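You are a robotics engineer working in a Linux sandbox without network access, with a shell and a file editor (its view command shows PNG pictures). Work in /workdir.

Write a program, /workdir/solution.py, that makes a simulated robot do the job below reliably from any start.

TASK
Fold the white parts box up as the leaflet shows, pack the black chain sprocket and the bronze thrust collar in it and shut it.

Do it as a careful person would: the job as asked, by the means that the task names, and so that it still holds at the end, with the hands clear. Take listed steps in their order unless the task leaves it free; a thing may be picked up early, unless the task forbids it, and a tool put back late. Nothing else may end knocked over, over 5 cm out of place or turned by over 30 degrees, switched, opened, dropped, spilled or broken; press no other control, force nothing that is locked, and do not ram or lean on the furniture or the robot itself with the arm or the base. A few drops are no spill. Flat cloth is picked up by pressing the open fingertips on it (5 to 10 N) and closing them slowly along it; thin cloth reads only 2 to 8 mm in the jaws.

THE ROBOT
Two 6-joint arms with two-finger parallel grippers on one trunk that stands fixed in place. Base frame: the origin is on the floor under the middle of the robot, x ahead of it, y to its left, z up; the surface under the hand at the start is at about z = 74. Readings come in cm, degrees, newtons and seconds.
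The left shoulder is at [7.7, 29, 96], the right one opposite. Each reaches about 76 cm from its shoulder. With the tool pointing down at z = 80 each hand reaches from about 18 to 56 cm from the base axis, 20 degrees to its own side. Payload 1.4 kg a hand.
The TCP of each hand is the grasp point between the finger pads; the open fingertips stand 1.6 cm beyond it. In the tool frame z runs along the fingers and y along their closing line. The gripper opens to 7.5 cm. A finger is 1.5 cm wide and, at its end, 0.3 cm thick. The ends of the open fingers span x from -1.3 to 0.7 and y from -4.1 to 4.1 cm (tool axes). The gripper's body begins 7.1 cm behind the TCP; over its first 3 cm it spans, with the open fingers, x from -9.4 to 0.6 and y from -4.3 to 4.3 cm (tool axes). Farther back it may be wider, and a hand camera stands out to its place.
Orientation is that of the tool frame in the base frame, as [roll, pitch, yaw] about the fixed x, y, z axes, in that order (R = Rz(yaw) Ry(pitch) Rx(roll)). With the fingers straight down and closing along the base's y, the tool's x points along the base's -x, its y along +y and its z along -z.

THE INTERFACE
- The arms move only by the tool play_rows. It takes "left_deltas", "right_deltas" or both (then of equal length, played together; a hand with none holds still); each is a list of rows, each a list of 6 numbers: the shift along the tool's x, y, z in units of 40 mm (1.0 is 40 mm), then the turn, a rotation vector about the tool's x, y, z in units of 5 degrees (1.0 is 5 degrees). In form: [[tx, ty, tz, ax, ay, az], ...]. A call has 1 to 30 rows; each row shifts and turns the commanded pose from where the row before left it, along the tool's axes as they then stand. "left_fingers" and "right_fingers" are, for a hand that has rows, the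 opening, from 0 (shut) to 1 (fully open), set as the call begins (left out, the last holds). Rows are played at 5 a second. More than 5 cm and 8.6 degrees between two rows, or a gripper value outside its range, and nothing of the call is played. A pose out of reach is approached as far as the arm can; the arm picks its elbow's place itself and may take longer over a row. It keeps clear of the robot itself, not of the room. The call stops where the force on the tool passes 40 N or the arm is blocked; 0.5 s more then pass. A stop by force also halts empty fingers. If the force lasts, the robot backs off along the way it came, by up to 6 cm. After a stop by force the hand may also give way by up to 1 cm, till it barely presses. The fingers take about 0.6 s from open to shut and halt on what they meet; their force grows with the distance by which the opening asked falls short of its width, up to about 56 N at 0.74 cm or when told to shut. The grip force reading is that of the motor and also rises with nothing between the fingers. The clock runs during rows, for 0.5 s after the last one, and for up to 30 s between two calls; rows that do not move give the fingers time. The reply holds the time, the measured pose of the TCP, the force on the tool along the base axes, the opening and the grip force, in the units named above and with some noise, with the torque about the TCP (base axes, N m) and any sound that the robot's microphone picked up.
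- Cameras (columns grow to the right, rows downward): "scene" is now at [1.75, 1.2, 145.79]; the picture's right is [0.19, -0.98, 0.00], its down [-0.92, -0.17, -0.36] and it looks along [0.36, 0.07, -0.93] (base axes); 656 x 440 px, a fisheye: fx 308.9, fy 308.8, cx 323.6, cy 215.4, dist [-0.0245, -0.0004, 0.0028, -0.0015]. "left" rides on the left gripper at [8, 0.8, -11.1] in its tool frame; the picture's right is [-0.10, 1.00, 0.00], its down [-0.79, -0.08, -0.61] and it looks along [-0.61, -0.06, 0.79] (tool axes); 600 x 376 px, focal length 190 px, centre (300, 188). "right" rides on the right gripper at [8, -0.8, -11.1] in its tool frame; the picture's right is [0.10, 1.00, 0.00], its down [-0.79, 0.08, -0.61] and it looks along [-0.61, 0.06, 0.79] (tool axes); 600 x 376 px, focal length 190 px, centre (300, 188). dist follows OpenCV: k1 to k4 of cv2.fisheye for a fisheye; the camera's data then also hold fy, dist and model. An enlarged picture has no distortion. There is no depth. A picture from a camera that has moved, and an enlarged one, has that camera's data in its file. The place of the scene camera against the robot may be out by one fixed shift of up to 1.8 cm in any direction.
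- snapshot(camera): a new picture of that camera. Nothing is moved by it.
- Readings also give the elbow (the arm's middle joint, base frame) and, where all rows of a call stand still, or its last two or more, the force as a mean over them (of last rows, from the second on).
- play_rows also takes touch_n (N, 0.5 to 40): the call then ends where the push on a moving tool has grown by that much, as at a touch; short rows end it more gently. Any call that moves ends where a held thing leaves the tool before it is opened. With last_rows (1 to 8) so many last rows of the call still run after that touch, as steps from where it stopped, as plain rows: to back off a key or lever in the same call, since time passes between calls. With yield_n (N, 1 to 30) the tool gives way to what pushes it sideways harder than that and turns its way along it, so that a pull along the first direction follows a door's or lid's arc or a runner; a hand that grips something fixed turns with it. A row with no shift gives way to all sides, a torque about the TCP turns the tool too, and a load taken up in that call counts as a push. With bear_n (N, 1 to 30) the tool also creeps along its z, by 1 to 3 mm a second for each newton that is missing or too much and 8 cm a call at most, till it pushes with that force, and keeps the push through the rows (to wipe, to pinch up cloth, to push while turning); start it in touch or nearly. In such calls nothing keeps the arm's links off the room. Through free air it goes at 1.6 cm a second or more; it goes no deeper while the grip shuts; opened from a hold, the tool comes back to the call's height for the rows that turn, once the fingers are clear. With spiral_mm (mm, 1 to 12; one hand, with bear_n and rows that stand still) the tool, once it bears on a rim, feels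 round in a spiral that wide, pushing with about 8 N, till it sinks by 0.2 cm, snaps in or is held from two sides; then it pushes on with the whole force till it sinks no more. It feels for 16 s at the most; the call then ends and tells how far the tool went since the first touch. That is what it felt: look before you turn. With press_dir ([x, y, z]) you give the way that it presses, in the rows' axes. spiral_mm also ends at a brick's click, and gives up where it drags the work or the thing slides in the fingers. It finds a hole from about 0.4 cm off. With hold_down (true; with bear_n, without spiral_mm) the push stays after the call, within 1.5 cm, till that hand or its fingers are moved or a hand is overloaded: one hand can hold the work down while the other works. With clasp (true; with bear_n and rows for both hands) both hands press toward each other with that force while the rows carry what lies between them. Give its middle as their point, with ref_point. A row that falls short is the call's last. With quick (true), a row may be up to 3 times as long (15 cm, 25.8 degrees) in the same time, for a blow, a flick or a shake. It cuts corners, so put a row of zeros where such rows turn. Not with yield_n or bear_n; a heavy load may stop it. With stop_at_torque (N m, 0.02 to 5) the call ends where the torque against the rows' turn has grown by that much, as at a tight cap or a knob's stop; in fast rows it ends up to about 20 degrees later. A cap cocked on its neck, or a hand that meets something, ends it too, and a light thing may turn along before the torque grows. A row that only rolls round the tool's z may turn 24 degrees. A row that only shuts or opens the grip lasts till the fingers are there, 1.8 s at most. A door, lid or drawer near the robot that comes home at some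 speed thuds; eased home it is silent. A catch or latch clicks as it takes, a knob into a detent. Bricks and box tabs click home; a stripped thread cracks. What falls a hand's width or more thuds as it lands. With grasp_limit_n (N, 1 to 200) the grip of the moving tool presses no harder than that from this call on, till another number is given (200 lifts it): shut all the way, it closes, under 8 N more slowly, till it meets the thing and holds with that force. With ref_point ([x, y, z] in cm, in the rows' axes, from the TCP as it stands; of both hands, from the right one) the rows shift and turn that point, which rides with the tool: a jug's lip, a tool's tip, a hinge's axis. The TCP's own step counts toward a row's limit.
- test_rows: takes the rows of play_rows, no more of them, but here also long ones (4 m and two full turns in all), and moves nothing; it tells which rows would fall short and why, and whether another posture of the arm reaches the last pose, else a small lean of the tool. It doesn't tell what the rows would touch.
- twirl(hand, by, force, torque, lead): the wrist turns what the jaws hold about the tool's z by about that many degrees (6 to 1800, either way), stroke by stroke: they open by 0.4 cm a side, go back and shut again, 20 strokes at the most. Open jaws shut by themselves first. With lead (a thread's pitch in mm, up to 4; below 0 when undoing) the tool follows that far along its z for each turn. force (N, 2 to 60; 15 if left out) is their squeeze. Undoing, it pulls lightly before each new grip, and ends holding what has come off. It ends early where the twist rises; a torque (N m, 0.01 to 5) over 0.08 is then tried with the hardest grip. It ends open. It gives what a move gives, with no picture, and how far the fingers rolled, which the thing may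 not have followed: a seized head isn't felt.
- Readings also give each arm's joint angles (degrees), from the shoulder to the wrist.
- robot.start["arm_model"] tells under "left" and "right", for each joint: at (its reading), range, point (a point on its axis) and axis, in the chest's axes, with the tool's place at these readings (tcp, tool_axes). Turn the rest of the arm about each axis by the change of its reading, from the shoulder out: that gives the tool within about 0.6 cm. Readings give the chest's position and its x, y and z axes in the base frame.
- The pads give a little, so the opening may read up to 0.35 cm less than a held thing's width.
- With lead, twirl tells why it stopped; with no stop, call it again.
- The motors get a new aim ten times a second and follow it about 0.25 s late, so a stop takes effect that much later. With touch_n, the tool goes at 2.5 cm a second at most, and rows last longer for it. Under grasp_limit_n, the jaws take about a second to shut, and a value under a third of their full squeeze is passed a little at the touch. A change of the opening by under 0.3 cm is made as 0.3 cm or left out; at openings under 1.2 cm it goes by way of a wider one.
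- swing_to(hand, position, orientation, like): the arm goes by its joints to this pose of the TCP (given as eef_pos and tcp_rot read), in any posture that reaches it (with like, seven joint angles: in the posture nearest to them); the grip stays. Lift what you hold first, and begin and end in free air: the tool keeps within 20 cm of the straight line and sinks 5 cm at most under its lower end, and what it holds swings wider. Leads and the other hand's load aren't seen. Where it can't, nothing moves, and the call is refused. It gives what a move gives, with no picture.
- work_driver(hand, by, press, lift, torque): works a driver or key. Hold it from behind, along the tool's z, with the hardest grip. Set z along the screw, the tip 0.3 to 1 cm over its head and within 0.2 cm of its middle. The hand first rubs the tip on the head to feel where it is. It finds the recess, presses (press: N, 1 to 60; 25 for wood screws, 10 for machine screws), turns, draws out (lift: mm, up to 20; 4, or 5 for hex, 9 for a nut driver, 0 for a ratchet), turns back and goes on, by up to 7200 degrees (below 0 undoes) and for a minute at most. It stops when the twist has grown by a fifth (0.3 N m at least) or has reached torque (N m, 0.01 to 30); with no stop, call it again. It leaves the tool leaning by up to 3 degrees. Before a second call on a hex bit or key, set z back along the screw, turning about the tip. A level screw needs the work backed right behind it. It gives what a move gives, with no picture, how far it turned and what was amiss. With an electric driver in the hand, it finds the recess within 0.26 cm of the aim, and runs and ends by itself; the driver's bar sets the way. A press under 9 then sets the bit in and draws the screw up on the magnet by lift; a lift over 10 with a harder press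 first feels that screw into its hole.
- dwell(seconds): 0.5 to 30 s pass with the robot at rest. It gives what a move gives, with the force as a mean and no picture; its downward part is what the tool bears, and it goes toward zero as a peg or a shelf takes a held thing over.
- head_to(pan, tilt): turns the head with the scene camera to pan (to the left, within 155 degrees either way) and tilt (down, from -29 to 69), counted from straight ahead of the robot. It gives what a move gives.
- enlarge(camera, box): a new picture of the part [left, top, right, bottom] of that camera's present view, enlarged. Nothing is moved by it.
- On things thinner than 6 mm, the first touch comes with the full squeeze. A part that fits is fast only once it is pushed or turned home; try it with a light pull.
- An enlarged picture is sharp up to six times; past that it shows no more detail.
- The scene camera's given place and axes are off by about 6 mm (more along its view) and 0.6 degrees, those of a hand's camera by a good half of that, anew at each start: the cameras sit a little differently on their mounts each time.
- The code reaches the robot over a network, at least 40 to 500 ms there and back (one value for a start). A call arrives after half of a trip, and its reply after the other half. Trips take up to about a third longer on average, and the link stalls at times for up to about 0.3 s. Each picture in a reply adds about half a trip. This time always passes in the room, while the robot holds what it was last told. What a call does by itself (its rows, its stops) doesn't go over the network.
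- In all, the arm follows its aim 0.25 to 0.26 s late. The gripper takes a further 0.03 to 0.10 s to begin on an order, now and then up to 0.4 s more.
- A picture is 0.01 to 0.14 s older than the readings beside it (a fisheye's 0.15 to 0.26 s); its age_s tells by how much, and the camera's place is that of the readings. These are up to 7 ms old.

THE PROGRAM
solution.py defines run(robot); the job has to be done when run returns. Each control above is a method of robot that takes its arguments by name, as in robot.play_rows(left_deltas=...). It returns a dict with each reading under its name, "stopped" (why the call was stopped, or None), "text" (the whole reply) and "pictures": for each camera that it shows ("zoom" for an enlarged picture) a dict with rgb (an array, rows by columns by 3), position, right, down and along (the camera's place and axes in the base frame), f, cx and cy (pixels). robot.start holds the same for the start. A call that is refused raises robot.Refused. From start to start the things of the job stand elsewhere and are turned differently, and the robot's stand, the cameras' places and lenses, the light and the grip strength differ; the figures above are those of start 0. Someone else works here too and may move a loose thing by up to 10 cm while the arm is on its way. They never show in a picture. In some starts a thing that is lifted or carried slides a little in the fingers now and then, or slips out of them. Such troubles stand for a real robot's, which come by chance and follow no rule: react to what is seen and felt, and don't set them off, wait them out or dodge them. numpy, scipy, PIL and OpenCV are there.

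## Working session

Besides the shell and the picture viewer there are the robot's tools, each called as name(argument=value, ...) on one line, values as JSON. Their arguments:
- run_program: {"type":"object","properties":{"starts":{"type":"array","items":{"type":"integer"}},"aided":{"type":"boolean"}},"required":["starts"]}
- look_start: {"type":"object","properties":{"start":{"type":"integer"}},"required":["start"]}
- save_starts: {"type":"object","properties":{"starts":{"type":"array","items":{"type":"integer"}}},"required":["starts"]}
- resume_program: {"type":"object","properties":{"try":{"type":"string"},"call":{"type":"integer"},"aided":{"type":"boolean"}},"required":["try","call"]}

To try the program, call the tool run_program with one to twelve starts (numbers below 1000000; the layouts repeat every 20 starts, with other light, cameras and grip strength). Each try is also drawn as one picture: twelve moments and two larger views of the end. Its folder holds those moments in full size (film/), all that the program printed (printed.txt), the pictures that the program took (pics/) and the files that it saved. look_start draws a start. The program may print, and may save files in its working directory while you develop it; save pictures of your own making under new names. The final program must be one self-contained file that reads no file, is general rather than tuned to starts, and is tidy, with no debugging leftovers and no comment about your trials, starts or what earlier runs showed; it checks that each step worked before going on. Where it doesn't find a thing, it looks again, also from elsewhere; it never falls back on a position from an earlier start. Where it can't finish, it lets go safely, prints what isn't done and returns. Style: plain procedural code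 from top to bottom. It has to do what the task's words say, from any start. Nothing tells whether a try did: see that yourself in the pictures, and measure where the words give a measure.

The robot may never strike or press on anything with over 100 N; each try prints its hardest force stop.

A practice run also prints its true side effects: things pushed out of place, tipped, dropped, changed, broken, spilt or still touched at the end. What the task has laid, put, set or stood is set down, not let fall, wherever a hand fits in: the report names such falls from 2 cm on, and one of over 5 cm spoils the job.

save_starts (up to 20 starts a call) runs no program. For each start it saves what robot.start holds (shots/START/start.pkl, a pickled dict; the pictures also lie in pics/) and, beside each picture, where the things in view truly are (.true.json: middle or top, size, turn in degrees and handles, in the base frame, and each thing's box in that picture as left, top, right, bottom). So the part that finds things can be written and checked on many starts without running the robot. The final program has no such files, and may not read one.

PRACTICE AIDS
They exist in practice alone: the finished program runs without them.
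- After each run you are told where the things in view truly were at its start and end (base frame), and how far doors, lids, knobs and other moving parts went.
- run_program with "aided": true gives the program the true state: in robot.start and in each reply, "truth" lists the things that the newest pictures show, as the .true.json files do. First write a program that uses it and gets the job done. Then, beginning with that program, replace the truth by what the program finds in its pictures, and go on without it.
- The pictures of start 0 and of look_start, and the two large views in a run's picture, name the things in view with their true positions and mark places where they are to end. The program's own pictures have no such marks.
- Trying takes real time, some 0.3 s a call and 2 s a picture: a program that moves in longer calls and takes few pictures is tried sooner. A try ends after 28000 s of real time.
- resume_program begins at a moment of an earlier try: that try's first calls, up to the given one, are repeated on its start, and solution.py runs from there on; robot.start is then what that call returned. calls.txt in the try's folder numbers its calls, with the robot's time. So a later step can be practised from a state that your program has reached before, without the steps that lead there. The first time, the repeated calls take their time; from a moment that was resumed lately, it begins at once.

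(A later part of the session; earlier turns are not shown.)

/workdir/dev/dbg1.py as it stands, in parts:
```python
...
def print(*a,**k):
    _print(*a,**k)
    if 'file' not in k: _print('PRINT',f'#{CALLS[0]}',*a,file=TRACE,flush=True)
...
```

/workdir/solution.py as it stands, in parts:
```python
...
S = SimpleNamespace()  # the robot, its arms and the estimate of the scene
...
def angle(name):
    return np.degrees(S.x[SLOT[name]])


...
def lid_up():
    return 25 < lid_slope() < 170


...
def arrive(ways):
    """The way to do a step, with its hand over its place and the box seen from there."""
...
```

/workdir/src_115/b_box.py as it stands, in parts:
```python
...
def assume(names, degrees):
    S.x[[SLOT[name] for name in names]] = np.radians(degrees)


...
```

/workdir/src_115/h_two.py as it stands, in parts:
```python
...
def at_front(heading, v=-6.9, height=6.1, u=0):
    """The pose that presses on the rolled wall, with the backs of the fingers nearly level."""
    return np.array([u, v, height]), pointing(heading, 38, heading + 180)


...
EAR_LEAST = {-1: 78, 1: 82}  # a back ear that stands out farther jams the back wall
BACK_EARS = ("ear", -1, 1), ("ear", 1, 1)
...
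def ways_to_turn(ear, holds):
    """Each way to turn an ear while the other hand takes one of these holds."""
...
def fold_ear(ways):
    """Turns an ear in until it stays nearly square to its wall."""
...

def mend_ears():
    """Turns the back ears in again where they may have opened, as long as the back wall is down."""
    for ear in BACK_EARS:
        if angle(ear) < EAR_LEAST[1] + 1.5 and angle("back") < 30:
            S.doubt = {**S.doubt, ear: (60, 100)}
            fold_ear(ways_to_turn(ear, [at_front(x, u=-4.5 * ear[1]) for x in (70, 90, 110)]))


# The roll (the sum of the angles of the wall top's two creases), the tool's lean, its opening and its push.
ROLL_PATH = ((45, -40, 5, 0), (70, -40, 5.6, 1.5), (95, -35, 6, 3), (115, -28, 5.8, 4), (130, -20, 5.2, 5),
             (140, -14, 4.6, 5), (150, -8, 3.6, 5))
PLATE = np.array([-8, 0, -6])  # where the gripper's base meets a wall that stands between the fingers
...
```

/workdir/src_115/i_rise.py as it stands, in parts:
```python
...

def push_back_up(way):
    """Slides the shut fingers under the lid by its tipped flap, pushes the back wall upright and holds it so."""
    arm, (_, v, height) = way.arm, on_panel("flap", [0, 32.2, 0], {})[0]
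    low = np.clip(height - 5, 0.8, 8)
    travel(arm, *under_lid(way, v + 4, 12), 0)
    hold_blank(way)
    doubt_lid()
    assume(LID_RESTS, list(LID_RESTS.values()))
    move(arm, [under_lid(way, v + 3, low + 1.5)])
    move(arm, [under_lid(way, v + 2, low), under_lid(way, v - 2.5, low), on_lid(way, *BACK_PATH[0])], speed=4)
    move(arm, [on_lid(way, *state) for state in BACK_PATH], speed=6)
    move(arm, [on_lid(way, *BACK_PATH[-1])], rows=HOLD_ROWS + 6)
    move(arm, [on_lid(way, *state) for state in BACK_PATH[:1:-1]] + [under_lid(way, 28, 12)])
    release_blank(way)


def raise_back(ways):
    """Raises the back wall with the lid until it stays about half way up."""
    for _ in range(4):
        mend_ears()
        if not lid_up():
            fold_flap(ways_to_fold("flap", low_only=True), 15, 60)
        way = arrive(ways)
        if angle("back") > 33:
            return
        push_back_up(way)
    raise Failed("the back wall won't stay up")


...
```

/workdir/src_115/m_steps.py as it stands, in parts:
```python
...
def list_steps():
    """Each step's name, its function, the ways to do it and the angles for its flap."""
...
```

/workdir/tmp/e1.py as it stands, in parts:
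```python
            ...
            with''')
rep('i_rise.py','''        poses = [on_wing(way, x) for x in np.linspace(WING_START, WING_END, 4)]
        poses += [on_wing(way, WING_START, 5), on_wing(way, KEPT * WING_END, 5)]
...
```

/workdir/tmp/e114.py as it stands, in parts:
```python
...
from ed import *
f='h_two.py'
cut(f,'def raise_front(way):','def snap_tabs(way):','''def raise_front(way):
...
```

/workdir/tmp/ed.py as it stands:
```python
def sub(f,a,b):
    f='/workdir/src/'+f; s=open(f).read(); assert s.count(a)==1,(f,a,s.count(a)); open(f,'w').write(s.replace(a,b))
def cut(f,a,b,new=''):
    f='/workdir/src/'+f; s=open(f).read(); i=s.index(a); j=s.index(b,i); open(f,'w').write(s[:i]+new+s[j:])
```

```bash
cd /workdir; python3 - <<'E'
import sys; sys.path.insert(0,'tmp')
from ed import *
cut('h_two.py','def mend_ears():','# The roll (the sum','''def mend_ears():
    """Turns the back ears in again where they have opened, as long as the back wall is down. Tells which had."""
    opened = [ear for ear in BACK_EARS if angle(ear) < EAR_LEAST[1] + 1.5 and angle("back") < 30]
    for ear in opened:
        print(f"the {ear} has opened; turning it in again")
        S.doubt = {**S.doubt, ear: (60, 100)}
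        fold_ear(ways_to_turn(ear, [at_front(x, u=-4.5 * ear[1]) for x in (70, 90, 110)]))
    return opened


''')
sub('i_rise.py','''    for _ in range(4):
        mend_ears()
        if not lid_up():''','''    for _ in range(4):
        if not lid_up():''')
sub('i_rise.py','''            return
        push_back_up(way)''','''            return
        push_back_up(arrive(ways) if mend_ears() else way)''')
E
cat src/[a-z]_*.py > solution.py; python3 -m py_compile solution.py && diff tmp/final_115.py solution.py; python3 tmp/unused.py; awk 'length>120' solution.py; cat dry.py | head -120
```

```text
1310,1314c1310,1316
<     """Turns the back ears in again where they may have opened, as long as the back wall is down."""
<     for ear in BACK_EARS:
<         if angle(ear) < EAR_LEAST[1] + 1.5 and angle("back") < 30:
<             S.doubt = {**S.doubt, ear: (60, 100)}
<             fold_ear(ways_to_turn(ear, [at_front(x, u=-4.5 * ear[1]) for x in (70, 90, 110)]))
---
>     """Turns the back ears in again where they have opened, as long as the back wall is down. Tells which had."""
>     opened = [ear for ear in BACK_EARS if angle(ear) < EAR_LEAST[1] + 1.5 and angle("back") < 30]
>     for ear in opened:
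>         print(f"the {ear} has opened; turning it in again")
>         S.doubt = {**S.doubt, ear: (60, 100)}
>         fold_ear(ways_to_turn(ear, [at_front(x, u=-4.5 * ear[1]) for x in (70, 90, 110)]))
>     return opened
1539d1540
<         mend_ears()
1545c1546
<         push_back_up(way)
---
>         push_back_up(arrive(ways) if mend_ears() else way)
unused ['run']
undefined []
# offline dry run: usage dry.py START [steps-expression]; ideal robot, no vision
import sys,json,pickle,glob,time,traceback
src=''.join(open(f).read() for f in sorted(glob.glob('src/[a-y]_*.py'))); exec(compile(src,'SRC','exec'))
np.set_printoptions(precision=1,suppress=True,linewidth=200)
n=int(sys.argv[1]); st=pickle.load(open(f'shots/{n}/start.pkl','rb')); T={}
for c in ['scene','left','right']:
    for t in json.load(open(f'shots/{n}/pics/000_{c}.true.json'))['things']: T[t['name']]=t
LAY=[(39,14.9,6),(43.1,10.2,0),(40.1,18.2,12),(38.8,12.5,9),(31.2,20.8,-15),(38.7,28.8,0),(39.1,4.6,0),(43.4,20.4,14),(30,4,19),(32.4,17.6,30),(40.4,20.8,7),(28.4,18.3,-17),(40.9,16.2,-27),(39.6,19.6,-4),(32.9,12.2,-37),(31.9,14.1,25),(41.6,17.3,23),(30.7,15.1,-17),(28.8,29.9,-160),(33.8,5.4,-4)]
S.arms={h:make_arm(st,h) for h in HANDS}; read(dict(st,stopped=None)); x,y,a=LAY[n]; start_estimate(x,y,np.radians(a)); S.safe_height=8; S.next_steps=[]
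try: R=json.load(open('tmp/room.json'))[str(n)]
except Exception: R=dict(edge=min(25,x-8),foot=[{0:65,8:48,6:51}.get(n,57),25],yaw=-90,parts=[T[k]['centre'][:2] for k in ('black chain sprocket','bronze thrust collar') if k in T])
S.table_edge=R['edge']; S.table_end=R['end']; S.leaflet=SimpleNamespace(foot=np.array([*R['foot'],TABLE]),axes=spin(2,np.radians(R['yaw']+90))@spin(1,np.radians(15))@spin(2,-np.pi/2),half_width=22)
S.parts=[np.array(p) for p in R['parts']]
CLOCK=[0,0]; LAST=[None]
def panel_gap(c,r):
    turns,shifts=panel_frames(S.x)[:2]; out={}
    for k,nm in enumerate(NAMES):
        if abs(turns[k][2,2])>.99 and shifts[k][2]<TABLE+.5 and turns[k][2,2]>0: continue
        p=(c-shifts[k])@turns[k]; o=np.array(PANELS[nm][3]); s=np.roll(o,-1,0)-o; w=s[:,::-1]*[1,-1]/norm(s)[:,None]
        b=np.maximum((p[...,:2]@w.T-(o*w).sum(1)).max(-1),0); out[nm]=(np.hypot(b,p[...,2])-r-.15).min()
    return out
def play(arm,aims,opening=None,force=None,at=TIP,**o):
    if opening is not None: arm.opening=max(opening,.2)
    S.heard='click'
    if opening==0 and o.get('grasp_limit_n')==12: arm.opening=6.7
    Q=np.array(aims); Qt=Q+sag(arm,Q); c,r=balls(arm,Qt,arm.opening); c2,r2=balls(other(arm),other(arm).aim,other(arm).opening)
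    w=[(norm(c[:,:,None]-c2)-r[:,None]-r2).min(),(room_gap(c)-r).min(),slack(arm,Q).min(),(c[:,2:,2]-r[2:]).min()-TABLE]
    f=sys._getframe(1)
    while f.f_code.co_name in('move','glide','<listcomp>','pin','touch_down','travel','rise','park'): f=f.f_back
    mine=f.f_locals.get('way',f.f_locals.get('work')); nm=getattr(mine,'name',None)
    skip=[k for k in NAMES if nm in lineage(k) or k in lineage(nm)[:3]*(nm in('inner','lid','flap','back'))] if nm and mine.arm is arm else []
    hit={k:round(float(g),1) for k,g in panel_gap(c,r).items() if g<0 and k not in skip and f.f_code.co_name not in('drag','carry')}
    hit={k:g for k,g in hit.items() if not (f.f_code.co_name in('roll_over','snap_tabs') and k[0]=='ear' and k[2]<0)}
    if w[0]<4.5 or w[1]<.7 or w[2]<1 or w[3]<0 or hit: print('  TIGHT',f.f_code.co_name,f.f_lineno-f.f_code.co_firstlineno,arm.hand[0],'arms/room/joint/table',np.round(w,1),hit)
    arm.aim=arm.sent=arm.q=Q[-1]; CLOCK[0]+=0.2*len(Q)+0.8*(1+(len(Q)-1)//30); CLOCK[1]+=1; return True
def look(arm): CLOCK[0]+=.6; S.doubt={}
S.doubt={}; S.way=None; S.barred=[]
def picture(c): return None
def find_discs(v,xs,ys): return [np.array([xs.mean(),ys.mean()])]
def see(*a,**k): return True
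def parts_inside(v): return [np.array([-2.9,0,0])]*(2-len(S.parts))*int(lid_slope()<80)
def fit_fingertips(v): pass
def convey(arm,poses,**o): arm.opening=2.8; move(arm,poses,**o)
def wrap(name):
    f=globals()[name]
    def g(*a,**k):
        t=time.time(); r=f(*a,**k)
        if name in('drag','carry'): print(' ',name,a[0].arm.hand[0],'to',S.x[:2],np.degrees(S.x[2]).round())
        elif name=='station': LAST[0]=r; CLOCK[0]+=time.time()-t
        else: print(f'{CLOCK[0]:.0f}s {CLOCK[1]}',name,getattr(a[0][0],'name','') if a else '',LAST[0] and LAST[0].arm.hand[0],f'cpu {time.time()-t:.1f}')
        return r
    globals()[name]=g
for k in "drag carry station fold_flap fold_ear roll_front raise_back fold_wing bend_flap pack shut_lid".split():
    if k in globals(): wrap(k)
_pick_up=pick_up
def pick_up(work,tilt):
    _pick_up(work,tilt); S.x[SLOT[work.name]]=np.radians(20)
def watch_lid(way,**r):
    return lid_slope()+(20 if getattr(S,'tucked',0) and lid_slope()<158 else 0)
_push_flap=push_flap
def push_flap(*a): _push_flap(*a); S.tucked=1
_prise=prise
def prise(work,most):
    a=angle(work.name); _prise(work,most)
    S.x[SLOT[work.name]]=np.radians(18 if work.name in('inner','flap') else 24 if a<5 else 62 if most<120 else 70)
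def why(ways,box):
    box=np.array([[box[0],box[1],np.radians(box[2])]]); turn,shift=spin(2,box[0,2]),np.r_[box[0,:2],TABLE]
    for way in sorted(ways,key=lambda w:-margins(w,box)[0])[:4]:
        out=[]; B=[]
        for arm,poses,op in way.poses:
            p,R=map(np.array,zip(*poses)); q=aims_for(arm,p@turn.T+shift,turn@R); sl=slack(arm,q); k=sl.argmin(); room=np.degrees(np.minimum(q[k]-arm.limits[:,0],arm.limits[:,1]-q[k]))
            c,r=balls(arm,q,op); B.append(c); out.append(f'{arm.hand[0]} slack {sl.min():.0f}@{k} J{room.argmin()+1 if room.min()<=sl.min()+.01 else "str"} room {(room_gap(c)-r).min():.1f}')
        if len(B)==2: g=(norm(B[0][:,:,None]-B[1][:,None])-r[:,None]-r).min((1,2)); out.append(f'gap {g}')
        print('   ',*out)
def survey(ways):
    boxes=np.stack(np.meshgrid(np.arange(26,47,1.5),np.arange(-12,36,3.),np.radians(np.arange(-48,49,8))),-1).reshape(-1,3); P,S.parts=S.parts,[]; boxes=boxes[blank_margins(boxes)>.7]; S.parts=P
    m=np.max([margins(w,boxes) for w in ways],0); o=m.argmax(); print('  n>1',(m>1).sum(),'of',len(m),'best',boxes[o,:2],np.degrees(boxes[o,2]).round(),m[o].round(1)); return boxes,m
def zoom(*a): pass
checkpoint=zoom
for arm in S.arms.values(): arm.aim=arm.sent=arm.q=parked(arm,0); arm.adrift=False; arm.force=np.zeros(3); arm.lag=np.zeros(6)
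for arm in S.arms.values(): calibrate(arm)
put_aside(); print('parts',[np.round(p).tolist() for p in R['parts']],[p.round().tolist() for p in S.parts],round(CLOCK[0]))
exec(sys.argv[2] if len(sys.argv)>2 else open('tmp/steps.py').read())
```

```bash
cd /workdir; cat tmp/steps.py; cat > tmp/steps_ears.py <<'E'
steps=list_steps()
for k,(nm,step,*arguments) in enumerate(steps[:9]):
    S.next_steps=[w for _,_,w,*_ in steps[k+1:]]
    if nm.startswith('raising the back'): assume(BACK_EARS,[74,74])
    step(*arguments)
print('OK',[round(angle(e)) for e in BACK_EARS],round(angle('back')))
E
for n in 9 0 5 18; do (timeout 150 python3 dry.py $n "$(cat tmp/steps_ears.py)" > tmp/dry_e$n.txt 2>&1 &) ; done; sleep 45; for n in 9 0 5 18; do echo == $n; sed -n '/roll_front/,$p' tmp/dry_e$n.txt | uniq | cut -c1-170 | tail -22; done
```

```text
steps=list_steps()
for k,(_,do,ways,*goal) in enumerate(steps):
    S.next_steps=[step[2] for step in steps[k+1:] if step[2]]; do(ways,*goal)
== 9
519s 232 roll_front  r cpu 0.2
540s 241 fold_flap flap l cpu 0.1
the ('ear', -1, 1) has opened; turning it in again
584s 258 fold_ear ('ear', -1, 1) l cpu 0.1
the ('ear', 1, 1) has opened; turning it in again
623s 273 fold_ear ('ear', 1, 1) l cpu 0.1
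671s 289 raise_back lid l cpu 0.5
OK [89, 89] 42
== 0
510s 228 roll_front  r cpu 0.2
531s 237 fold_flap flap l cpu 0.1
the ('ear', -1, 1) has opened; turning it in again
574s 254 fold_ear ('ear', -1, 1) l cpu 0.1
the ('ear', 1, 1) has opened; turning it in again
614s 269 fold_ear ('ear', 1, 1) l cpu 0.1
662s 285 raise_back lid l cpu 0.5
OK [89, 89] 42
== 5
512s 225 roll_front  r cpu 0.2
533s 234 fold_flap flap l cpu 0.1
  carry l to [38.  3.] 0.0
the ('ear', -1, 1) has opened; turning it in again
591s 257 fold_ear ('ear', -1, 1) l cpu 0.1
the ('ear', 1, 1) has opened; turning it in again
630s 272 fold_ear ('ear', 1, 1) l cpu 0.1
678s 288 raise_back lid l cpu 1.8
OK [89, 89] 42
== 18
524s 235 roll_front  l cpu 0.8
  carry l to [36.5 15. ] -160.0
558s 250 fold_flap flap r cpu 0.5
  carry l to [32. 21.] -168.0
the ('ear', -1, 1) has opened; turning it in again
  carry l to [30.5 12. ] -184.0
640s 283 fold_ear ('ear', -1, 1) r cpu 0.5
the ('ear', 1, 1) has opened; turning it in again
  carry l to [32. 12.] -176.0
704s 307 fold_ear ('ear', 1, 1) r cpu 0.6
  carry l to [32. 21.] -168.0
778s 332 raise_back lid r cpu 2.8
OK [89, 89] 42
```

```bash
cd /workdir; python3 - <<'E'
import sys; sys.path.insert(0,'tmp')
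from ed import *
sub('h_two.py','print(f"the {ear} has opened; turning it in again")','print("a back ear has opened; turning it in again")')
E
cat src/[a-z]_*.py > solution.py; python3 -m py_compile solution.py && cp solution.py tmp/final_116.py && cp -r src src_116; diff tmp/final_115.py solution.py | wc -l
```

```text
20
```

run_program(starts=[189,192,193,194,195,196,197,198,199,200,201,202], aided=false)

```text
start 189: the program ran to its end; ended at 1457 s after 585 calls; force stops 0; side effects: none; picture: runs/116_start189/film.png
truly, at the start (base frame, cm): white parts box middle [32.4, 17.6, 74.1], turned 30.0 degrees; black chain sprocket middle [61.4, -4.3, 74.8], turned 59.0 degrees; white parts box inside top [32.4, 17.7, 74.3], turned 30.0 degrees; bronze thrust collar middle [49.8, -3.9, 74.8], turned 116.0 degrees; white parts box right side middle [41.4, 22.8, 74.1], turned to -0.0 degrees (shut 90.0, open 0.0); white parts box back wall middle [27.2, 26.5, 74.1], turned to -0.0 degrees (shut 90.0, open 0.0); white parts box right back ear middle [36.2, 31.7, 74.1], turned to 0.0 degrees (shut 90.0, open 0.0); white parts box front wall middle [37.7, 8.6, 74.1], turned to -0.0 degrees (shut 90.0, open 0.0); white parts box left side middle [23.5, 12.3, 74.1], turned to -0.0 degrees (shut 90.0, open 0.0); white parts box right front ear middle [46.6, 14.0, 74.1], turned to -0.0 degrees (shut 90.0, open 0.0); white parts box left back ear middle [18.3, 21.1, 74.1], turned to 0.0 degrees (shut 90.0, open 0.0); white parts box wall top middle [39.3, 5.9, 74.1], turned to -0.0 degrees (shut 90.0, open 0.0); white parts box lid middle [22.2, 35.1, 74.1], turned to -0.0 degrees (shut 90.0, open 0.0); white parts box left front ear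 middle [28.7, 3.4, 74.1], turned to -0.0 degrees (shut 90.0, open 0.0); white parts box right lid wing middle [30.0, 40.1, 74.1], turned to 0.0 degrees (shut 90.0, open 0.0); white parts box inner wall middle [40.8, 3.3, 74.1], turned to -0.0 degrees (shut 90.0, open 0.0)
truly, at the end (base frame, cm): white parts box middle [41.7, 2.4, 74.1], turned 8.0 degrees; black chain sprocket middle [38.6, 1.5, 75.1], turned 88.0 degrees; white parts box inside top [41.6, 2.6, 74.3], turned 8.0 degrees; bronze thrust collar middle [45.0, -0.1, 75.1], turned 177.0 degrees; white parts box left back ear middle [36.0, 9.1, 76.9], turned to 89.5 degrees (shut 90.0, open 0.0); white parts box back wall middle [40.6, 10.1, 76.9], turned to 87.7 degrees (shut 90.0, open 0.0); white parts box right back ear middle [45.4, 10.4, 76.9], turned to 89.5 degrees (shut 90.0, open 0.0); white parts box left front ear middle [37.9, -5.5, 76.9], turned to 89.6 degrees (shut 90.0, open 0.0); white parts box wall top middle [42.6, -4.8, 79.7], turned to 82.8 degrees (shut 90.0, open 0.0); white parts box front wall middle [42.7, -5.2, 76.9], turned to 89.5 degrees (shut 90.0, open 0.0); white parts box lid middle [41.6, 3.1, 79.6], turned to 92.4 degrees (shut 90.0, open 0.0); white parts box left lid wing middle [34.6, 1.9, 77.5], turned to 93.3 degrees (shut 90.0, open 0.0); white parts box inner wall middle [42.6, -4.5, 77.0], turned to 96.4 degrees (shut 90.0, open 0.0); white parts box lid flap middle [42.5, -4.0, 77.3], turned to 87.4 degrees (shut 90.0, open 0.0); white parts box left side middle [34.0, 1.4, 76.9], turned to 89.3 degrees (shut 90.0, open 0.0); white parts box right lid wing middle [48.6, 3.8, 77.5], turned to 93.3 degrees (shut 90.0, open 0.0)
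truly, parts that move: white parts box right side turns from 90 (shut) to 0 (open) degrees: -0 at the start, -0 to 130.1 on the way, 89.3 at the end; white parts box back wall turns from 90 (shut) to 0 (open) degrees: -0 at the start, -2.6 to 90.5 on the way, 87.7 at the end; white parts box right back ear turns from 90 (shut) to 0 (open) degrees: 0 at the start, 0 to 150.5 on the way, 89.5 at the end; white parts box front wall turns from 90 (shut) to 0 (open) degrees: -0 at the start, -0.7 to 90.5 on the way, 89.5 at the end; white parts box left side turns from 90 (shut) to 0 (open) degrees: -0 at the start, -0 to 126.4 on the way, 89.3 at the end; white parts box right front ear turns from 90 (shut) to 0 (open) degrees: -0 at the start, -0 to 146.9 on the way, 89.6 at the end; white parts box left back ear turns from 90 (shut) to 0 (open) degrees: 0 at the start, 0 to 150.8 on the way, 89.5 at the end; white parts box wall top turns from 90 (shut) to 0 (open) degrees: -0 at the start, -0.2 to 82.9 on the way, 82.8 at the end
a part isn't where it was; trying again
The box is folded, packed and shut.

start 192: the program ran to its end; ended at 1270 s after 554 calls; force stops 2, the hardest at 40 N; side effects: none; picture: runs/116_start192/film.png
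truly, at the start (base frame, cm): white parts box middle [40.9, 16.2, 74.1], turned -27.0 degrees; black chain sprocket middle [37.1, -7.8, 74.8], turned 108.0 degrees; white parts box inside top [40.9, 16.3, 74.3], turned -27.0 degrees; bronze thrust collar middle [54.0, -16.6, 74.8], turned -32.0 degrees; white parts box left lid wing middle [42.0, 38.8, 74.1], turned to 0.0 degrees (shut 90.0, open 0.0); white parts box left back ear middle [36.3, 30.1, 74.1], turned to 0.0 degrees (shut 90.0, open 0.0); white parts box left side middle [31.6, 20.9, 74.1], turned to -0.0 degrees (shut 90.0, open 0.0); white parts box lid middle [50.1, 34.3, 74.1], turned to 0.0 degrees (shut 90.0, open 0.0); white parts box back wall middle [45.6, 25.5, 74.1], turned to -0.0 degrees (shut 90.0, open 0.0); white parts box lid flap middle [54.4, 42.7, 74.1], turned to 0.0 degrees (shut 90.0, open 0.0); white parts box left front ear middle [26.9, 11.8, 74.1], turned to -0.0 degrees (shut 90.0, open 0.0)
truly, at the end (base frame, cm): white parts box middle [39.8, -8.4, 74.1], turned 3.0 degrees; black chain sprocket middle [37.1, -9.0, 75.1], turned 166.0 degrees; white parts box inside top [39.8, -8.2, 74.3], turned 3.0 degrees; bronze thrust collar middle [43.1, -11.1, 75.1], turned -3.0 degrees; white parts box wall top middle [40.2, -15.7, 79.7], turned to 83.0 degrees (shut 90.0, open 0.0); white parts box front wall middle [40.2, -16.0, 76.9], turned to 89.5 degrees (shut 90.0, open 0.0); white parts box inner wall middle [40.2, -15.3, 77.0], turned to 96.2 degrees (shut 90.0, open 0.0); white parts box lid flap middle [40.2, -14.9, 76.8], turned to 85.6 degrees (shut 90.0, open 0.0); white parts box left side middle [32.2, -8.7, 76.9], turned to 90.2 degrees (shut 90.0,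 open 0.0); white parts box left lid wing middle [32.8, -8.3, 77.3], turned to 93.6 degrees (shut 90.0, open 0.0); white parts box lid middle [39.8, -7.7, 79.4], turned to 94.3 degrees (shut 90.0, open 0.0); white parts box right lid wing middle [46.9, -7.5, 77.3], turned to 92.4 degrees (shut 90.0, open 0.0); white parts box right side middle [47.5, -8.0, 76.9], turned to 89.6 degrees (shut 90.0, open 0.0); white parts box left back ear middle [34.8, -1.3, 76.9], turned to 89.5 degrees (shut 90.0, open 0.0); white parts box back wall middle [39.4, -0.6, 76.9], turned to 87.8 degrees (shut 90.0, open 0.0); white parts box right back ear middle [44.2, -0.8, 76.9], turned to 89.6 degrees (shut 90.0, open 0.0)
truly, parts that move: white parts box left lid wing turns from 90 (shut) to 0 (open) degrees: 0 at the start, 0 to 159 on the way, 93.6 at the end; white parts box left back ear turns from 90 (shut) to 0 (open) degrees: 0 at the start, 0 to 151.4 on the way, 89.5 at the end; white parts box left side turns from 90 (shut) to 0 (open) degrees: -0 at the start, -0 to 127.2 on the way, 90.2 at the end; white parts box lid turns from 90 (shut) to 0 (open) degrees: 0 at the start, -0.3 to 94.3 on the way, 94.3 at the end; white parts box back wall turns from 90 (shut) to 0 (open) degrees: -0 at the start, -1.3 to 90.5 on the way, 87.8 at the end; white parts box lid flap turns from 90 (shut) to 0 (open) degrees: 0 at the start, -25.8 to 120.7 on the way, 85.6 at the end; white parts box left front ear turns from 90 (shut) to 0 (open) degrees: -0 at the start, -0 to 145.8 on the way, 89.6 at the end; white parts box front wall turns from 90 (shut) to 0 (open) degrees: -0 at the start, -0.1 to 90.5 on the way, 89.5 at the end
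the left hand stopped short: stopped in row 2 (left hand): the force on the tool passed its limit at 40 N (the readings are from after the stop); the commanded pose is now the measured one; trying again
The box is folded, packed and shut.

start 193: the program ran to its end; ended at 1119 s after 552 calls; force stops 1, the hardest at 40 N; side effects: none; picture: runs/116_start193/film.png
truly, at the start (base frame, cm): white parts box middle [39.6, 19.6, 74.1], turned -4.0 degrees; black chain sprocket middle [48.2, -5.5, 74.8], turned -56.0 degrees; white parts box inside top [39.7, 19.8, 74.3], turned -4.0 degrees; bronze thrust collar middle [44.9, -15.3, 74.8], turned 146.0 degrees; white parts box left side middle [29.3, 20.3, 74.1], turned to -0.0 degrees (shut 90.0, open 0.0); white parts box left back ear middle [30.0, 30.6, 74.1], turned to 0.0 degrees (shut 90.0, open 0.0); white parts box back wall middle [40.4, 30.0, 74.1], turned to -0.0 degrees (shut 90.0, open 0.0); white parts box left front ear middle [28.6, 10.1, 74.1], turned to -0.0 degrees (shut 90.0, open 0.0); white parts box front wall middle [38.9, 9.2, 74.1], turned to -0.0 degrees (shut 90.0, open 0.0); white parts box right side middle [50.0, 18.9, 74.1], turned to -0.0 degrees (shut 90.0, open 0.0); white parts box wall top middle [38.7, 6.1, 74.1], turned to -0.0 degrees (shut 90.0, open 0.0); white parts box left lid wing middle [31.8, 40.8, 74.1], turned to 0.0 degrees (shut 90.0, open 0.0); white parts box lid middle [41.1, 39.9, 74.1], turned to 0.0 degrees (shut 90.0, open 0.0); white parts box right back ear middle [50.7, 29.1, 74.1], turned to 0.0 degrees (shut 90.0, open 0.0); white parts box inner wall middle [38.5, 3.1, 74.1], turned to -0.0 degrees (shut 90.0, open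 0.0); white parts box right front ear middle [49.3, 8.6, 74.1], turned to -0.0 degrees (shut 90.0, open 0.0)
truly, at the end (base frame, cm): white parts box middle [44.9, -2.8, 74.1], turned 13.0 degrees; black chain sprocket middle [42.1, -4.0, 75.1], turned 17.0 degrees; white parts box inside top [44.8, -2.7, 74.3], turned 13.0 degrees; bronze thrust collar middle [48.3, -5.1, 75.1], turned -178.0 degrees; white parts box wall top middle [46.6, -10.0, 79.7], turned to 81.1 degrees (shut 90.0, open 0.0); white parts box front wall middle [46.6, -10.3, 76.9], turned to 89.6 degrees (shut 90.0, open 0.0); white parts box lid flap middle [46.4, -9.2, 77.6], turned to 88.3 degrees (shut 90.0, open 0.0); white parts box inner wall middle [46.5, -9.6, 77.0], turned to 98.0 degrees (shut 90.0, open 0.0); white parts box left side middle [37.4, -4.6, 76.9], turned to 90.3 degrees (shut 90.0, open 0.0); white parts box left lid wing middle [37.9, -4.1, 77.7], turned to 94.1 degrees (shut 90.0, open 0.0); white parts box left back ear middle [38.6, 3.3, 76.9], turned to 89.5 degrees (shut 90.0, open 0.0); white parts box back wall middle [43.1, 4.7, 76.9], turned to 87.6 degrees (shut 90.0, open 0.0); white parts box lid middle [44.7, -2.1, 79.8], turned to 91.4 degrees (shut 90.0, open 0.0); white parts box right back ear middle [47.8, 5.4, 76.9], turned to 89.5 degrees (shut 90.0, open 0.0)
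truly, parts that move: white parts box left side turns from 90 (shut) to 0 (open) degrees: -0 at the start, -0 to 133.1 on the way, 90.3 at the end; white parts box left back ear turns from 90 (shut) to 0 (open) degrees: 0 at the start, 0 to 150.6 on the way, 89.5 at the end; white parts box back wall turns from 90 (shut) to 0 (open) degrees: -0 at the start, -1.8 to 90.5 on the way, 87.6 at the end; white parts box left front ear turns from 90 (shut) to 0 (open) degrees: -0 at the start, -0 to 145.8 on the way, 89.6 at the end; white parts box front wall turns from 90 (shut) to 0 (open) degrees: -0 at the start, -0.1 to 90.5 on the way, 89.6 at the end; white parts box right side turns from 90 (shut) to 0 (open) degrees: -0 at the start, -0 to 134.9 on the way, 89.1 at the end; white parts box wall top turns from 90 (shut) to 0 (open) degrees: -0 at the start, -0.3 to 82.1 on the way, 81.1 at the end; white parts box left lid wing turns from 90 (shut) to 0 (open) degrees: 0 at the start, 0 to 160.1 on the way, 94.1 at the end
The box is folded, packed and shut.

start 194: the program ran to its end; ended at 1108 s after 549 calls; force stops 0; side effects: none; picture: runs/116_start194/film.png
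truly, at the start (base frame, cm): white parts box middle [32.9, 12.2, 74.1], turned -37.0 degrees; black chain sprocket middle [24.3, -14.6, 74.8], turned -173.0 degrees; white parts box inside top [33.0, 12.3, 74.3], turned -37.0 degrees; bronze thrust collar middle [48.2, -5.2, 74.8], turned 149.0 degrees; white parts box back wall middle [39.1, 20.5, 74.1], turned to -0.0 degrees (shut 90.0, open 0.0); white parts box right side middle [41.2, 5.9, 74.1], turned to -0.0 degrees (shut 90.0, open 0.0); white parts box right back ear middle [47.3, 14.1, 74.1], turned to 0.0 degrees (shut 90.0, open 0.0); white parts box left side middle [24.5, 18.5, 74.1], turned to -0.0 degrees (shut 90.0, open 0.0); white parts box left back ear middle [30.8, 26.7, 74.1], turned to 0.0 degrees (shut 90.0, open 0.0); white parts box right front ear middle [34.9, -2.3, 74.1], turned to -0.0 degrees (shut 90.0, open 0.0); white parts box lid middle [45.1, 28.4, 74.1], turned to 0.0 degrees (shut 90.0, open 0.0); white parts box front wall middle [26.6, 3.9, 74.1], turned to -0.0 degrees (shut 90.0, open 0.0); white parts box inner wall middle [22.8, -1.0, 74.1], turned to -0.0 degrees (shut 90.0, open 0.0); white parts box wall top middle [24.7, 1.4, 74.1], turned to -0.0 degrees (shut 90.0, open 0.0); white parts box right lid wing middle [52.7, 23.0, 74.1], turned to 0.0 degrees (shut 90.0, open 0.0); white parts box left lid wing middle [37.9, 34.3, 74.1], turned to 0.0 degrees (shut 90.0, open 0.0)
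truly, at the end (base frame, cm): white parts box middle [36.6, -10.9, 74.1], turned -5.0 degrees; black chain sprocket middle [33.5, -11.6, 75.1], turned -131.0 degrees; white parts box inside top [36.6, -10.8, 74.3], turned -5.0 degrees; bronze thrust collar middle [39.2, -14.0, 75.1], turned -153.0 degrees; white parts box wall top middle [36.0, -18.2, 79.7], turned to 80.1 degrees (shut 90.0, open 0.0); white parts box front wall middle [35.9, -18.6, 76.9], turned to 89.6 degrees (shut 90.0, open 0.0); white parts box lid flap middle [36.0, -17.4, 77.9], turned to 89.1 degrees (shut 90.0, open 0.0); white parts box inner wall middle [36.0, -17.9, 77.0], turned to 99.0 degrees (shut 90.0, open 0.0); white parts box lid middle [36.7, -10.2, 79.9], turned to 90.4 degrees (shut 90.0, open 0.0); white parts box left lid wing middle [29.6, -10.0, 77.8], turned to 93.8 degrees (shut 90.0, open 0.0); white parts box left side middle [29.0, -10.2, 76.9], turned to 90.2 degrees (shut 90.0, open 0.0); white parts box right lid wing middle [43.7, -11.2, 77.8], turned to 93.0 degrees (shut 90.0, open 0.0); white parts box right side middle [44.3, -11.6, 76.9], turned to 89.0 degrees (shut 90.0, open 0.0); white parts box left back ear middle [32.6, -3.2, 76.9], turned to 89.5 degrees (shut 90.0, open 0.0); white parts box back wall middle [37.3, -3.2, 76.9], turned to 87.6 degrees (shut 90.0, open 0.0); white parts box right back ear middle [42.0, -4.0, 76.9], turned to 89.5 degrees (shut 90.0, open 0.0)
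truly, parts that move: white parts box back wall turns from 90 (shut) to 0 (open) degrees: -0 at the start, -2.9 to 90.5 on the way, 87.6 at the end; white parts box right side turns from 90 (shut) to 0 (open) degrees: -0 at the start, -0 to 133.3 on the way, 89 at the end; white parts box right back ear turns from 90 (shut) to 0 (open) degrees: 0 at the start, 0 to 150.4 on the way, 89.5 at the end; white parts box left side turns from 90 (shut) to 0 (open) degrees: -0 at the start, -0 to 135.9 on the way, 90.2 at the end; white parts box left back ear turns from 90 (shut) to 0 (open) degrees: 0 at the start, -2.8 to 150.3 on the way, 89.5 at the end; white parts box right front ear turns from 90 (shut) to 0 (open) degrees: -0 at the start, -0 to 147.8 on the way, 89.6 at the end; white parts box lid turns from 90 (shut) to 0 (open) degrees: 0 at the start, -0.3 to 90.4 on the way, 90.4 at the end; white parts box front wall turns from 90 (shut) to 0 (open) degrees: -0 at the start, -0.1 to 90.5 on the way, 89.6 at the end
The box is folded, packed and shut.

start 195: the program ran to its end; ended at 1237 s after 599 calls; force stops 0; side effects: none; picture: runs/116_start195/film.png
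truly, at the start (base frame, cm): white parts box middle [31.9, 14.1, 74.1], turned 25.0 degrees; black chain sprocket middle [29.7, -11.8, 74.8], turned -180.0 degrees; white parts box inside top [31.8, 14.2, 74.3], turned 25.0 degrees; bronze thrust collar middle [47.4, -9.5, 74.8], turned 122.0 degrees; white parts box left side middle [22.4, 9.7, 74.1], turned to -0.0 degrees (shut 90.0, open 0.0); white parts box front wall middle [36.2, 4.6, 74.1], turned to -0.0 degrees (shut 90.0, open 0.0); white parts box back wall middle [27.6, 23.5, 74.1], turned to -0.0 degrees (shut 90.0, open 0.0); white parts box right side middle [41.4, 18.4, 74.1], turned to -0.0 degrees (shut 90.0, open 0.0); white parts box wall top middle [37.5, 1.8, 74.1], turned to -0.0 degrees (shut 90.0, open 0.0); white parts box left front ear middle [26.7, 0.4, 74.1], turned to -0.0 degrees (shut 90.0, open 0.0); white parts box left back ear middle [18.2, 19.1, 74.1], turned to 0.0 degrees (shut 90.0, open 0.0); white parts box right front ear middle [45.6, 9.1, 74.1], turned to -0.0 degrees (shut 90.0, open 0.0); white parts box inner wall middle [38.8, -1.0, 74.1], turned to -0.0 degrees (shut 90.0, open 0.0); white parts box right back ear middle [37.1, 27.7, 74.1], turned to 0.0 degrees (shut 90.0, open 0.0); white parts box lid middle [23.4, 32.5, 74.1], turned to -0.0 degrees (shut 90.0, open 0.0); white parts box right lid wing middle [31.8, 36.7, 74.1], turned to 0.0 degrees (shut 90.0, open 0.0)
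truly, at the end (base frame, cm): white parts box middle [42.7, 0.6, 74.1], turned 8.0 degrees; black chain sprocket middle [40.2, -0.2, 75.1], turned -119.0 degrees; white parts box inside top [42.7, 0.8, 74.3], turned 8.0 degrees; bronze thrust collar middle [46.3, -2.2, 75.1], turned -165.0 degrees; white parts box left back ear middle [37.1, 7.3, 76.9], turned to 89.5 degrees (shut 90.0, open 0.0); white parts box back wall middle [41.7, 8.3, 76.9], turned to 87.8 degrees (shut 90.0, open 0.0); white parts box wall top middle [43.7, -6.7, 79.7], turned to 88.6 degrees (shut 90.0, open 0.0); white parts box front wall middle [43.8, -7.0, 76.9], turned to 89.5 degrees (shut 90.0, open 0.0); white parts box right back ear middle [46.5, 8.5, 76.9], turned to 89.5 degrees (shut 90.0, open 0.0); white parts box inner wall middle [43.7, -6.3, 76.9], turned to 90.7 degrees (shut 90.0, open 0.0); white parts box lid flap middle [43.6, -5.9, 77.0], turned to 86.1 degrees (shut 90.0, open 0.0); white parts box left side middle [35.1, -0.4, 76.9], turned to 89.6 degrees (shut 90.0, open 0.0); white parts box left lid wing middle [35.7, 0.1, 77.4], turned to 94.3 degrees (shut 90.0, open 0.0); white parts box lid middle [42.6, 1.3, 79.5], turned to 93.7 degrees (shut 90.0, open 0.0); box leaflet middle [66.4, 21.4, 87.3], turned -82.0 degrees
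truly, parts that move: white parts box left side turns from 90 (shut) to 0 (open) degrees: -0 at the start, -0 to 131.8 on the way, 89.6 at the end; white parts box front wall turns from 90 (shut) to 0 (open) degrees: -0 at the start, -0.2 to 90.5 on the way, 89.5 at the end; white parts box back wall turns from 90 (shut) to 0 (open) degrees: -0 at the start, -2.5 to 90.5 on the way, 87.8 at the end; white parts box right side turns from 90 (shut) to 0 (open) degrees: -0 at the start, -0 to 133.4 on the way, 89.5 at the end; white parts box wall top turns from 90 (shut) to 0 (open) degrees: -0 at the start, -0.3 to 89.8 on the way, 88.6 at the end; white parts box left front ear turns from 90 (shut) to 0 (open) degrees: -0 at the start, -0 to 146.4 on the way, 89.6 at the end; white parts box left back ear turns from 90 (shut) to 0 (open) degrees: 0 at the start, 0 to 150.5 on the way, 89.5 at the end; white parts box right front ear turns from 90 (shut) to 0 (open) degrees: -0 at the start, -0 to 147 on the way, 89.6 at the end
the part isn't in the fingers; trying again
The box is folded, packed and shut.

start 196: the program ran to its end; ended at 1311 s after 547 calls; force stops 0; side effects: none; picture: runs/116_start196/film.png
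truly, at the start (base frame, cm): white parts box middle [41.6, 17.3, 74.1], turned 23.0 degrees; black chain sprocket middle [39.6, -10.8, 74.8], turned 36.0 degrees; white parts box inside top [41.5, 17.4, 74.3], turned 23.0 degrees; bronze thrust collar middle [55.8, -18.2, 74.8], turned 134.0 degrees; white parts box lid flap middle [29.9, 44.6, 74.1], turned to 0.0 degrees (shut 90.0, open 0.0); white parts box lid middle [33.6, 36.0, 74.1], turned to 0.0 degrees (shut 90.0, open 0.0); white parts box left lid wing middle [24.9, 32.6, 74.1], turned to 0.0 degrees (shut 90.0, open 0.0); white parts box right lid wing middle [42.1, 39.9, 74.1], turned to 0.0 degrees (shut 90.0, open 0.0); white parts box back wall middle [37.5, 26.9, 74.1], turned to -0.0 degrees (shut 90.0, open 0.0); white parts box left back ear middle [28.0, 22.6, 74.1], turned to 0.0 degrees (shut 90.0, open 0.0); white parts box right back ear middle [47.1, 30.8, 74.1], turned to 0.0 degrees (shut 90.0, open 0.0); white parts box left side middle [32.0, 13.2, 74.1], turned to -0.0 degrees (shut 90.0, open 0.0); white parts box right side middle [51.2, 21.3, 74.1], turned to -0.0 degrees (shut 90.0, open 0.0)
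truly, at the end (base frame, cm): white parts box middle [44.5, 0.0, 74.1], turned 15.0 degrees; black chain sprocket middle [41.8, -1.4, 75.1], turned 94.0 degrees; white parts box inside top [44.5, 0.2, 74.3], turned 15.0 degrees; bronze thrust collar middle [48.4, -2.2, 75.1], turned -133.0 degrees; white parts box left back ear middle [38.1, 5.9, 76.9], turned to 89.5 degrees (shut 90.0, open 0.0); white parts box back wall middle [42.6, 7.5, 76.9], turned to 87.8 degrees (shut 90.0, open 0.0); white parts box wall top middle [46.4, -7.1, 79.7], turned to 83.9 degrees (shut 90.0, open 0.0); white parts box right back ear middle [47.2, 8.3, 76.9], turned to 89.5 degrees (shut 90.0, open 0.0); white parts box front wall middle [46.5, -7.4, 76.9], turned to 89.5 degrees (shut 90.0, open 0.0); white parts box inner wall middle [46.3, -6.7, 77.0], turned to 95.3 degrees (shut 90.0, open 0.0); white parts box lid flap middle [46.2, -6.3, 77.0], turned to 86.3 degrees (shut 90.0, open 0.0); white parts box left side middle [37.1, -2.0, 76.9], turned to 89.5 degrees (shut 90.0, open 0.0); white parts box left lid wing middle [37.6, -1.4, 77.4], turned to 94.6 degrees (shut 90.0, open 0.0); white parts box lid middle [44.3, 0.7, 79.5], turned to 93.5 degrees (shut 90.0, open 0.0)
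truly, parts that move: white parts box lid flap turns from 90 (shut) to 0 (open) degrees: 0 at the start, -25.7 to 100.2 on the way, 86.3 at the end; white parts box lid turns from 90 (shut) to 0 (open) degrees: 0 at the start, -0.3 to 93.5 on the way, 93.5 at the end; white parts box left lid wing turns from 90 (shut) to 0 (open) degrees: 0 at the start, 0 to 161.3 on the way, 94.6 at the end; white parts box right lid wing turns from 90 (shut) to 0 (open) degrees: 0 at the start, 0 to 157.1 on the way, 92.4 at the end; white parts box back wall turns from 90 (shut) to 0 (open) degrees: -0 at the start, -1.3 to 90.5 on the way, 87.8 at the end; white parts box left back ear turns from 90 (shut) to 0 (open) degrees: 0 at the start, 0 to 150.1 on the way, 89.5 at the end; white parts box right back ear turns from 90 (shut) to 0 (open) degrees: 0 at the start, 0 to 148.4 on the way, 89.5 at the end; white parts box left side turns from 90 (shut) to 0 (open) degrees: -0 at the start, -0 to 126.5 on the way, 89.5 at the end
The box is folded, packed and shut.

start 197: the program ran to its end; ended at 1225 s after 602 calls; force stops 0; side effects: none; picture: runs/116_start197/film.png
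truly, at the start (base frame, cm): white parts box middle [30.8, 15.1, 74.1], turned -18.0 degrees; black chain sprocket middle [26.0, -8.8, 74.8], turned 90.0 degrees; white parts box inside top [30.8, 15.2, 74.3], turned -18.0 degrees; bronze thrust collar middle [57.7, -8.2, 74.8], turned 108.0 degrees; white parts box right side middle [40.7, 11.9, 74.1], turned to -0.0 degrees (shut 90.0, open 0.0); white parts box back wall middle [33.9, 25.0, 74.1], turned to -0.0 degrees (shut 90.0, open 0.0); white parts box right back ear middle [43.8, 21.7, 74.1], turned to 0.0 degrees (shut 90.0, open 0.0); white parts box front wall middle [27.6, 5.1, 74.1], turned to -0.0 degrees (shut 90.0, open 0.0); white parts box right front ear middle [37.6, 2.2, 74.1], turned to -0.0 degrees (shut 90.0, open 0.0); white parts box left side middle [20.8, 18.2, 74.1], turned to -0.0 degrees (shut 90.0, open 0.0); white parts box inner wall middle [25.8, -0.7, 74.1], turned to -0.0 degrees (shut 90.0, open 0.0); white parts box left back ear middle [23.9, 28.0, 74.1], turned to 0.0 degrees (shut 90.0, open 0.0); white parts box wall top middle [26.7, 2.2, 74.1], turned to -0.0 degrees (shut 90.0, open 0.0); white parts box lid middle [36.9, 34.5, 74.1], turned to 0.0 degrees (shut 90.0, open 0.0); white parts box right lid wing middle [45.8, 32.0, 74.1], turned to 0.0 degrees (shut 90.0, open 0.0); white parts box left front ear middle [17.7, 8.4, 74.1], turned to -0.0 degrees (shut 90.0, open 0.0)
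truly, at the end (base frame, cm): white parts box middle [37.3, -11.0, 74.1], turned -3.0 degrees; black chain sprocket middle [34.9, -11.9, 75.1], turned 128.0 degrees; white parts box inside top [37.3, -10.9, 74.3], turned -3.0 degrees; bronze thrust collar middle [40.2, -13.5, 75.1], turned 173.0 degrees; white parts box wall top middle [36.9, -18.4, 79.7], turned to 84.4 degrees (shut 90.0, open 0.0); white parts box front wall middle [36.9, -18.7, 76.9], turned to 89.5 degrees (shut 90.0, open 0.0); white parts box inner wall middle [36.9, -18.0, 77.0], turned to 94.8 degrees (shut 90.0, open 0.0); white parts box lid flap middle [36.9, -17.5, 76.7], turned to 85.0 degrees (shut 90.0, open 0.0); white parts box left side middle [29.7, -10.6, 76.9], turned to 90.6 degrees (shut 90.0, open 0.0); white parts box left lid wing middle [30.3, -10.2, 77.2], turned to 93.7 degrees (shut 90.0, open 0.0); white parts box lid middle [37.4, -10.3, 79.3], turned to 94.8 degrees (shut 90.0, open 0.0); white parts box right lid wing middle [44.4, -11.0, 77.2], turned to 93.5 degrees (shut 90.0, open 0.0); white parts box right side middle [44.9, -11.5, 76.9], turned to 90.9 degrees (shut 90.0, open 0.0); white parts box left back ear middle [33.1, -3.4, 76.9], turned to 89.5 degrees (shut 90.0, open 0.0); white parts box back wall middle [37.8, -3.3, 76.9], turned to 87.9 degrees (shut 90.0, open 0.0); white parts box right back ear middle [42.4, -4.0, 76.9], turned to 89.5 degrees (shut 90.0, open 0.0)
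truly, parts that move: white parts box right side turns from 90 (shut) to 0 (open) degrees: -0 at the start, -0 to 129.1 on the way, 90.9 at the end; white parts box back wall turns from 90 (shut) to 0 (open) degrees: -0 at the start, -2.5 to 90.5 on the way, 87.9 at the end; white parts box right back ear turns from 90 (shut) to 0 (open) degrees: 0 at the start, 0 to 151.3 on the way, 89.5 at the end; white parts box front wall turns from 90 (shut) to 0 (open) degrees: -0 at the start, -0.2 to 90.5 on the way, 89.5 at the end; white parts box right front ear turns from 90 (shut) to 0 (open) degrees: -0 at the start, -0 to 147.1 on the way, 89.6 at the end; white parts box left side turns from 90 (shut) to 0 (open) degrees: -0 at the start, -0 to 128.2 on the way, 90.6 at the end; white parts box inner wall turns from 90 (shut) to 0 (open) degrees: -0 at the start, -0 to 134 on the way, 94.8 at the end; white parts box left back ear turns from 90 (shut) to 0 (open) degrees: 0 at the start, 0 to 150.1 on the way, 89.5 at the end
The box is folded, packed and shut.

start 198: the program ran to its end; ended at 1347 s after 645 calls; force stops 3, the hardest at 40 N; side effects: none; picture: runs/116_start198/film.png
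truly, at the start (base frame, cm): white parts box middle [28.8, 29.9, 74.1], turned -160.0 degrees; black chain sprocket middle [38.2, -8.7, 74.8], turned 78.0 degrees; white parts box inside top [28.9, 29.7, 74.3], turned -160.0 degrees; bronze thrust collar middle [50.9, -7.2, 74.8], turned -3.0 degrees; white parts box left front ear middle [35.2, 43.0, 74.1], turned to -0.0 degrees (shut 90.0, open 0.0); white parts box left side middle [38.7, 33.4, 74.1], turned to -0.0 degrees (shut 90.0, open 0.0); white parts box front wall middle [25.3, 39.7, 74.1], turned to -0.0 degrees (shut 90.0, open 0.0); white parts box wall top middle [24.3, 42.6, 74.1], turned to -0.0 degrees (shut 90.0, open 0.0); white parts box inner wall middle [23.3, 45.5, 74.1], turned to -0.0 degrees (shut 90.0, open 0.0); white parts box left back ear middle [42.1, 23.7, 74.1], turned to 0.0 degrees (shut 90.0, open 0.0); white parts box back wall middle [32.3, 20.1, 74.1], turned to -0.0 degrees (shut 90.0, open 0.0); white parts box right side middle [19.0, 26.4, 74.1], turned to -0.0 degrees (shut 90.0, open 0.0); white parts box right back ear middle [22.5, 16.7, 74.1], turned to 0.0 degrees (shut 90.0, open 0.0); white parts box left lid wing middle [44.5, 13.6, 74.1], turned to 0.0 degrees (shut 90.0, open 0.0); white parts box lid middle [35.7, 10.7, 74.1], turned to 0.0 degrees (shut 90.0, open 0.0); box leaflet middle [69.1, 24.6, 87.3], turned -79.0 degrees
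truly, at the end (base frame, cm): white parts box back wall middle [40.6, -11.1, 76.9], turned to 87.9 degrees (shut 90.0, open 0.0); white parts box lid middle [41.6, -4.1, 79.3], turned to 94.8 degrees (shut 90.0, open 0.0); white parts box right lid wing middle [34.7, -2.9, 77.2], turned to 93.3 degrees (shut 90.0, open 0.0); white parts box right side middle [34.2, -2.3, 76.9], turned to 90.4 degrees (shut 90.0, open 0.0); white parts box wall top middle [42.8, 3.8, 79.7], turned to 79.1 degrees (shut 90.0, open 0.0); white parts box front wall middle [42.9, 4.2, 76.9], turned to 89.6 degrees (shut 90.0, open 0.0); white parts box inner wall middle [42.8, 3.5, 77.1], turned to 100.0 degrees (shut 90.0, open 0.0); white parts box lid flap middle [42.7, 3.0, 76.7], turned to 85.0 degrees (shut 90.0, open 0.0); white parts box left lid wing middle [48.6, -4.9, 77.2], turned to 94.7 degrees (shut 90.0, open 0.0); white parts box left side middle [49.3, -4.6, 76.9], turned to 89.7 degrees (shut 90.0, open 0.0)
truly, parts that move: white parts box left front ear turns from 90 (shut) to 0 (open) degrees: -0 at the start, -0 to 143.2 on the way, 89.6 at the end; white parts box left side turns from 90 (shut) to 0 (open) degrees: -0 at the start, -0 to 126 on the way, 89.7 at the end; white parts box front wall turns from 90 (shut) to 0 (open) degrees: -0 at the start, -0.1 to 90.5 on the way, 89.6 at the end; white parts box wall top turns from 90 (shut) to 0 (open) degrees: -0 at the start, -0.2 to 79.7 on the way, 79.1 at the end; white parts box inner wall turns from 90 (shut) to 0 (open) degrees: -0 at the start, -0 to 125.4 on the way, 100 at the end; white parts box left back ear turns from 90 (shut) to 0 (open) degrees: 0 at the start, 0 to 151.4 on the way, 89.5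 at the end; white parts box back wall turns from 90 (shut) to 0 (open) degrees: -0 at the start, -1 to 90.5 on the way, 87.9 at the end; white parts box right side turns from 90 (shut) to 0 (open) degrees: -0 at the start, -0 to 126.8 on the way, 90.4 at the end
The box is folded, packed and shut.

start 199: the program ran to its end; ended at 1188 s after 597 calls; force stops 0; side effects: none; picture: runs/116_start199/film.png
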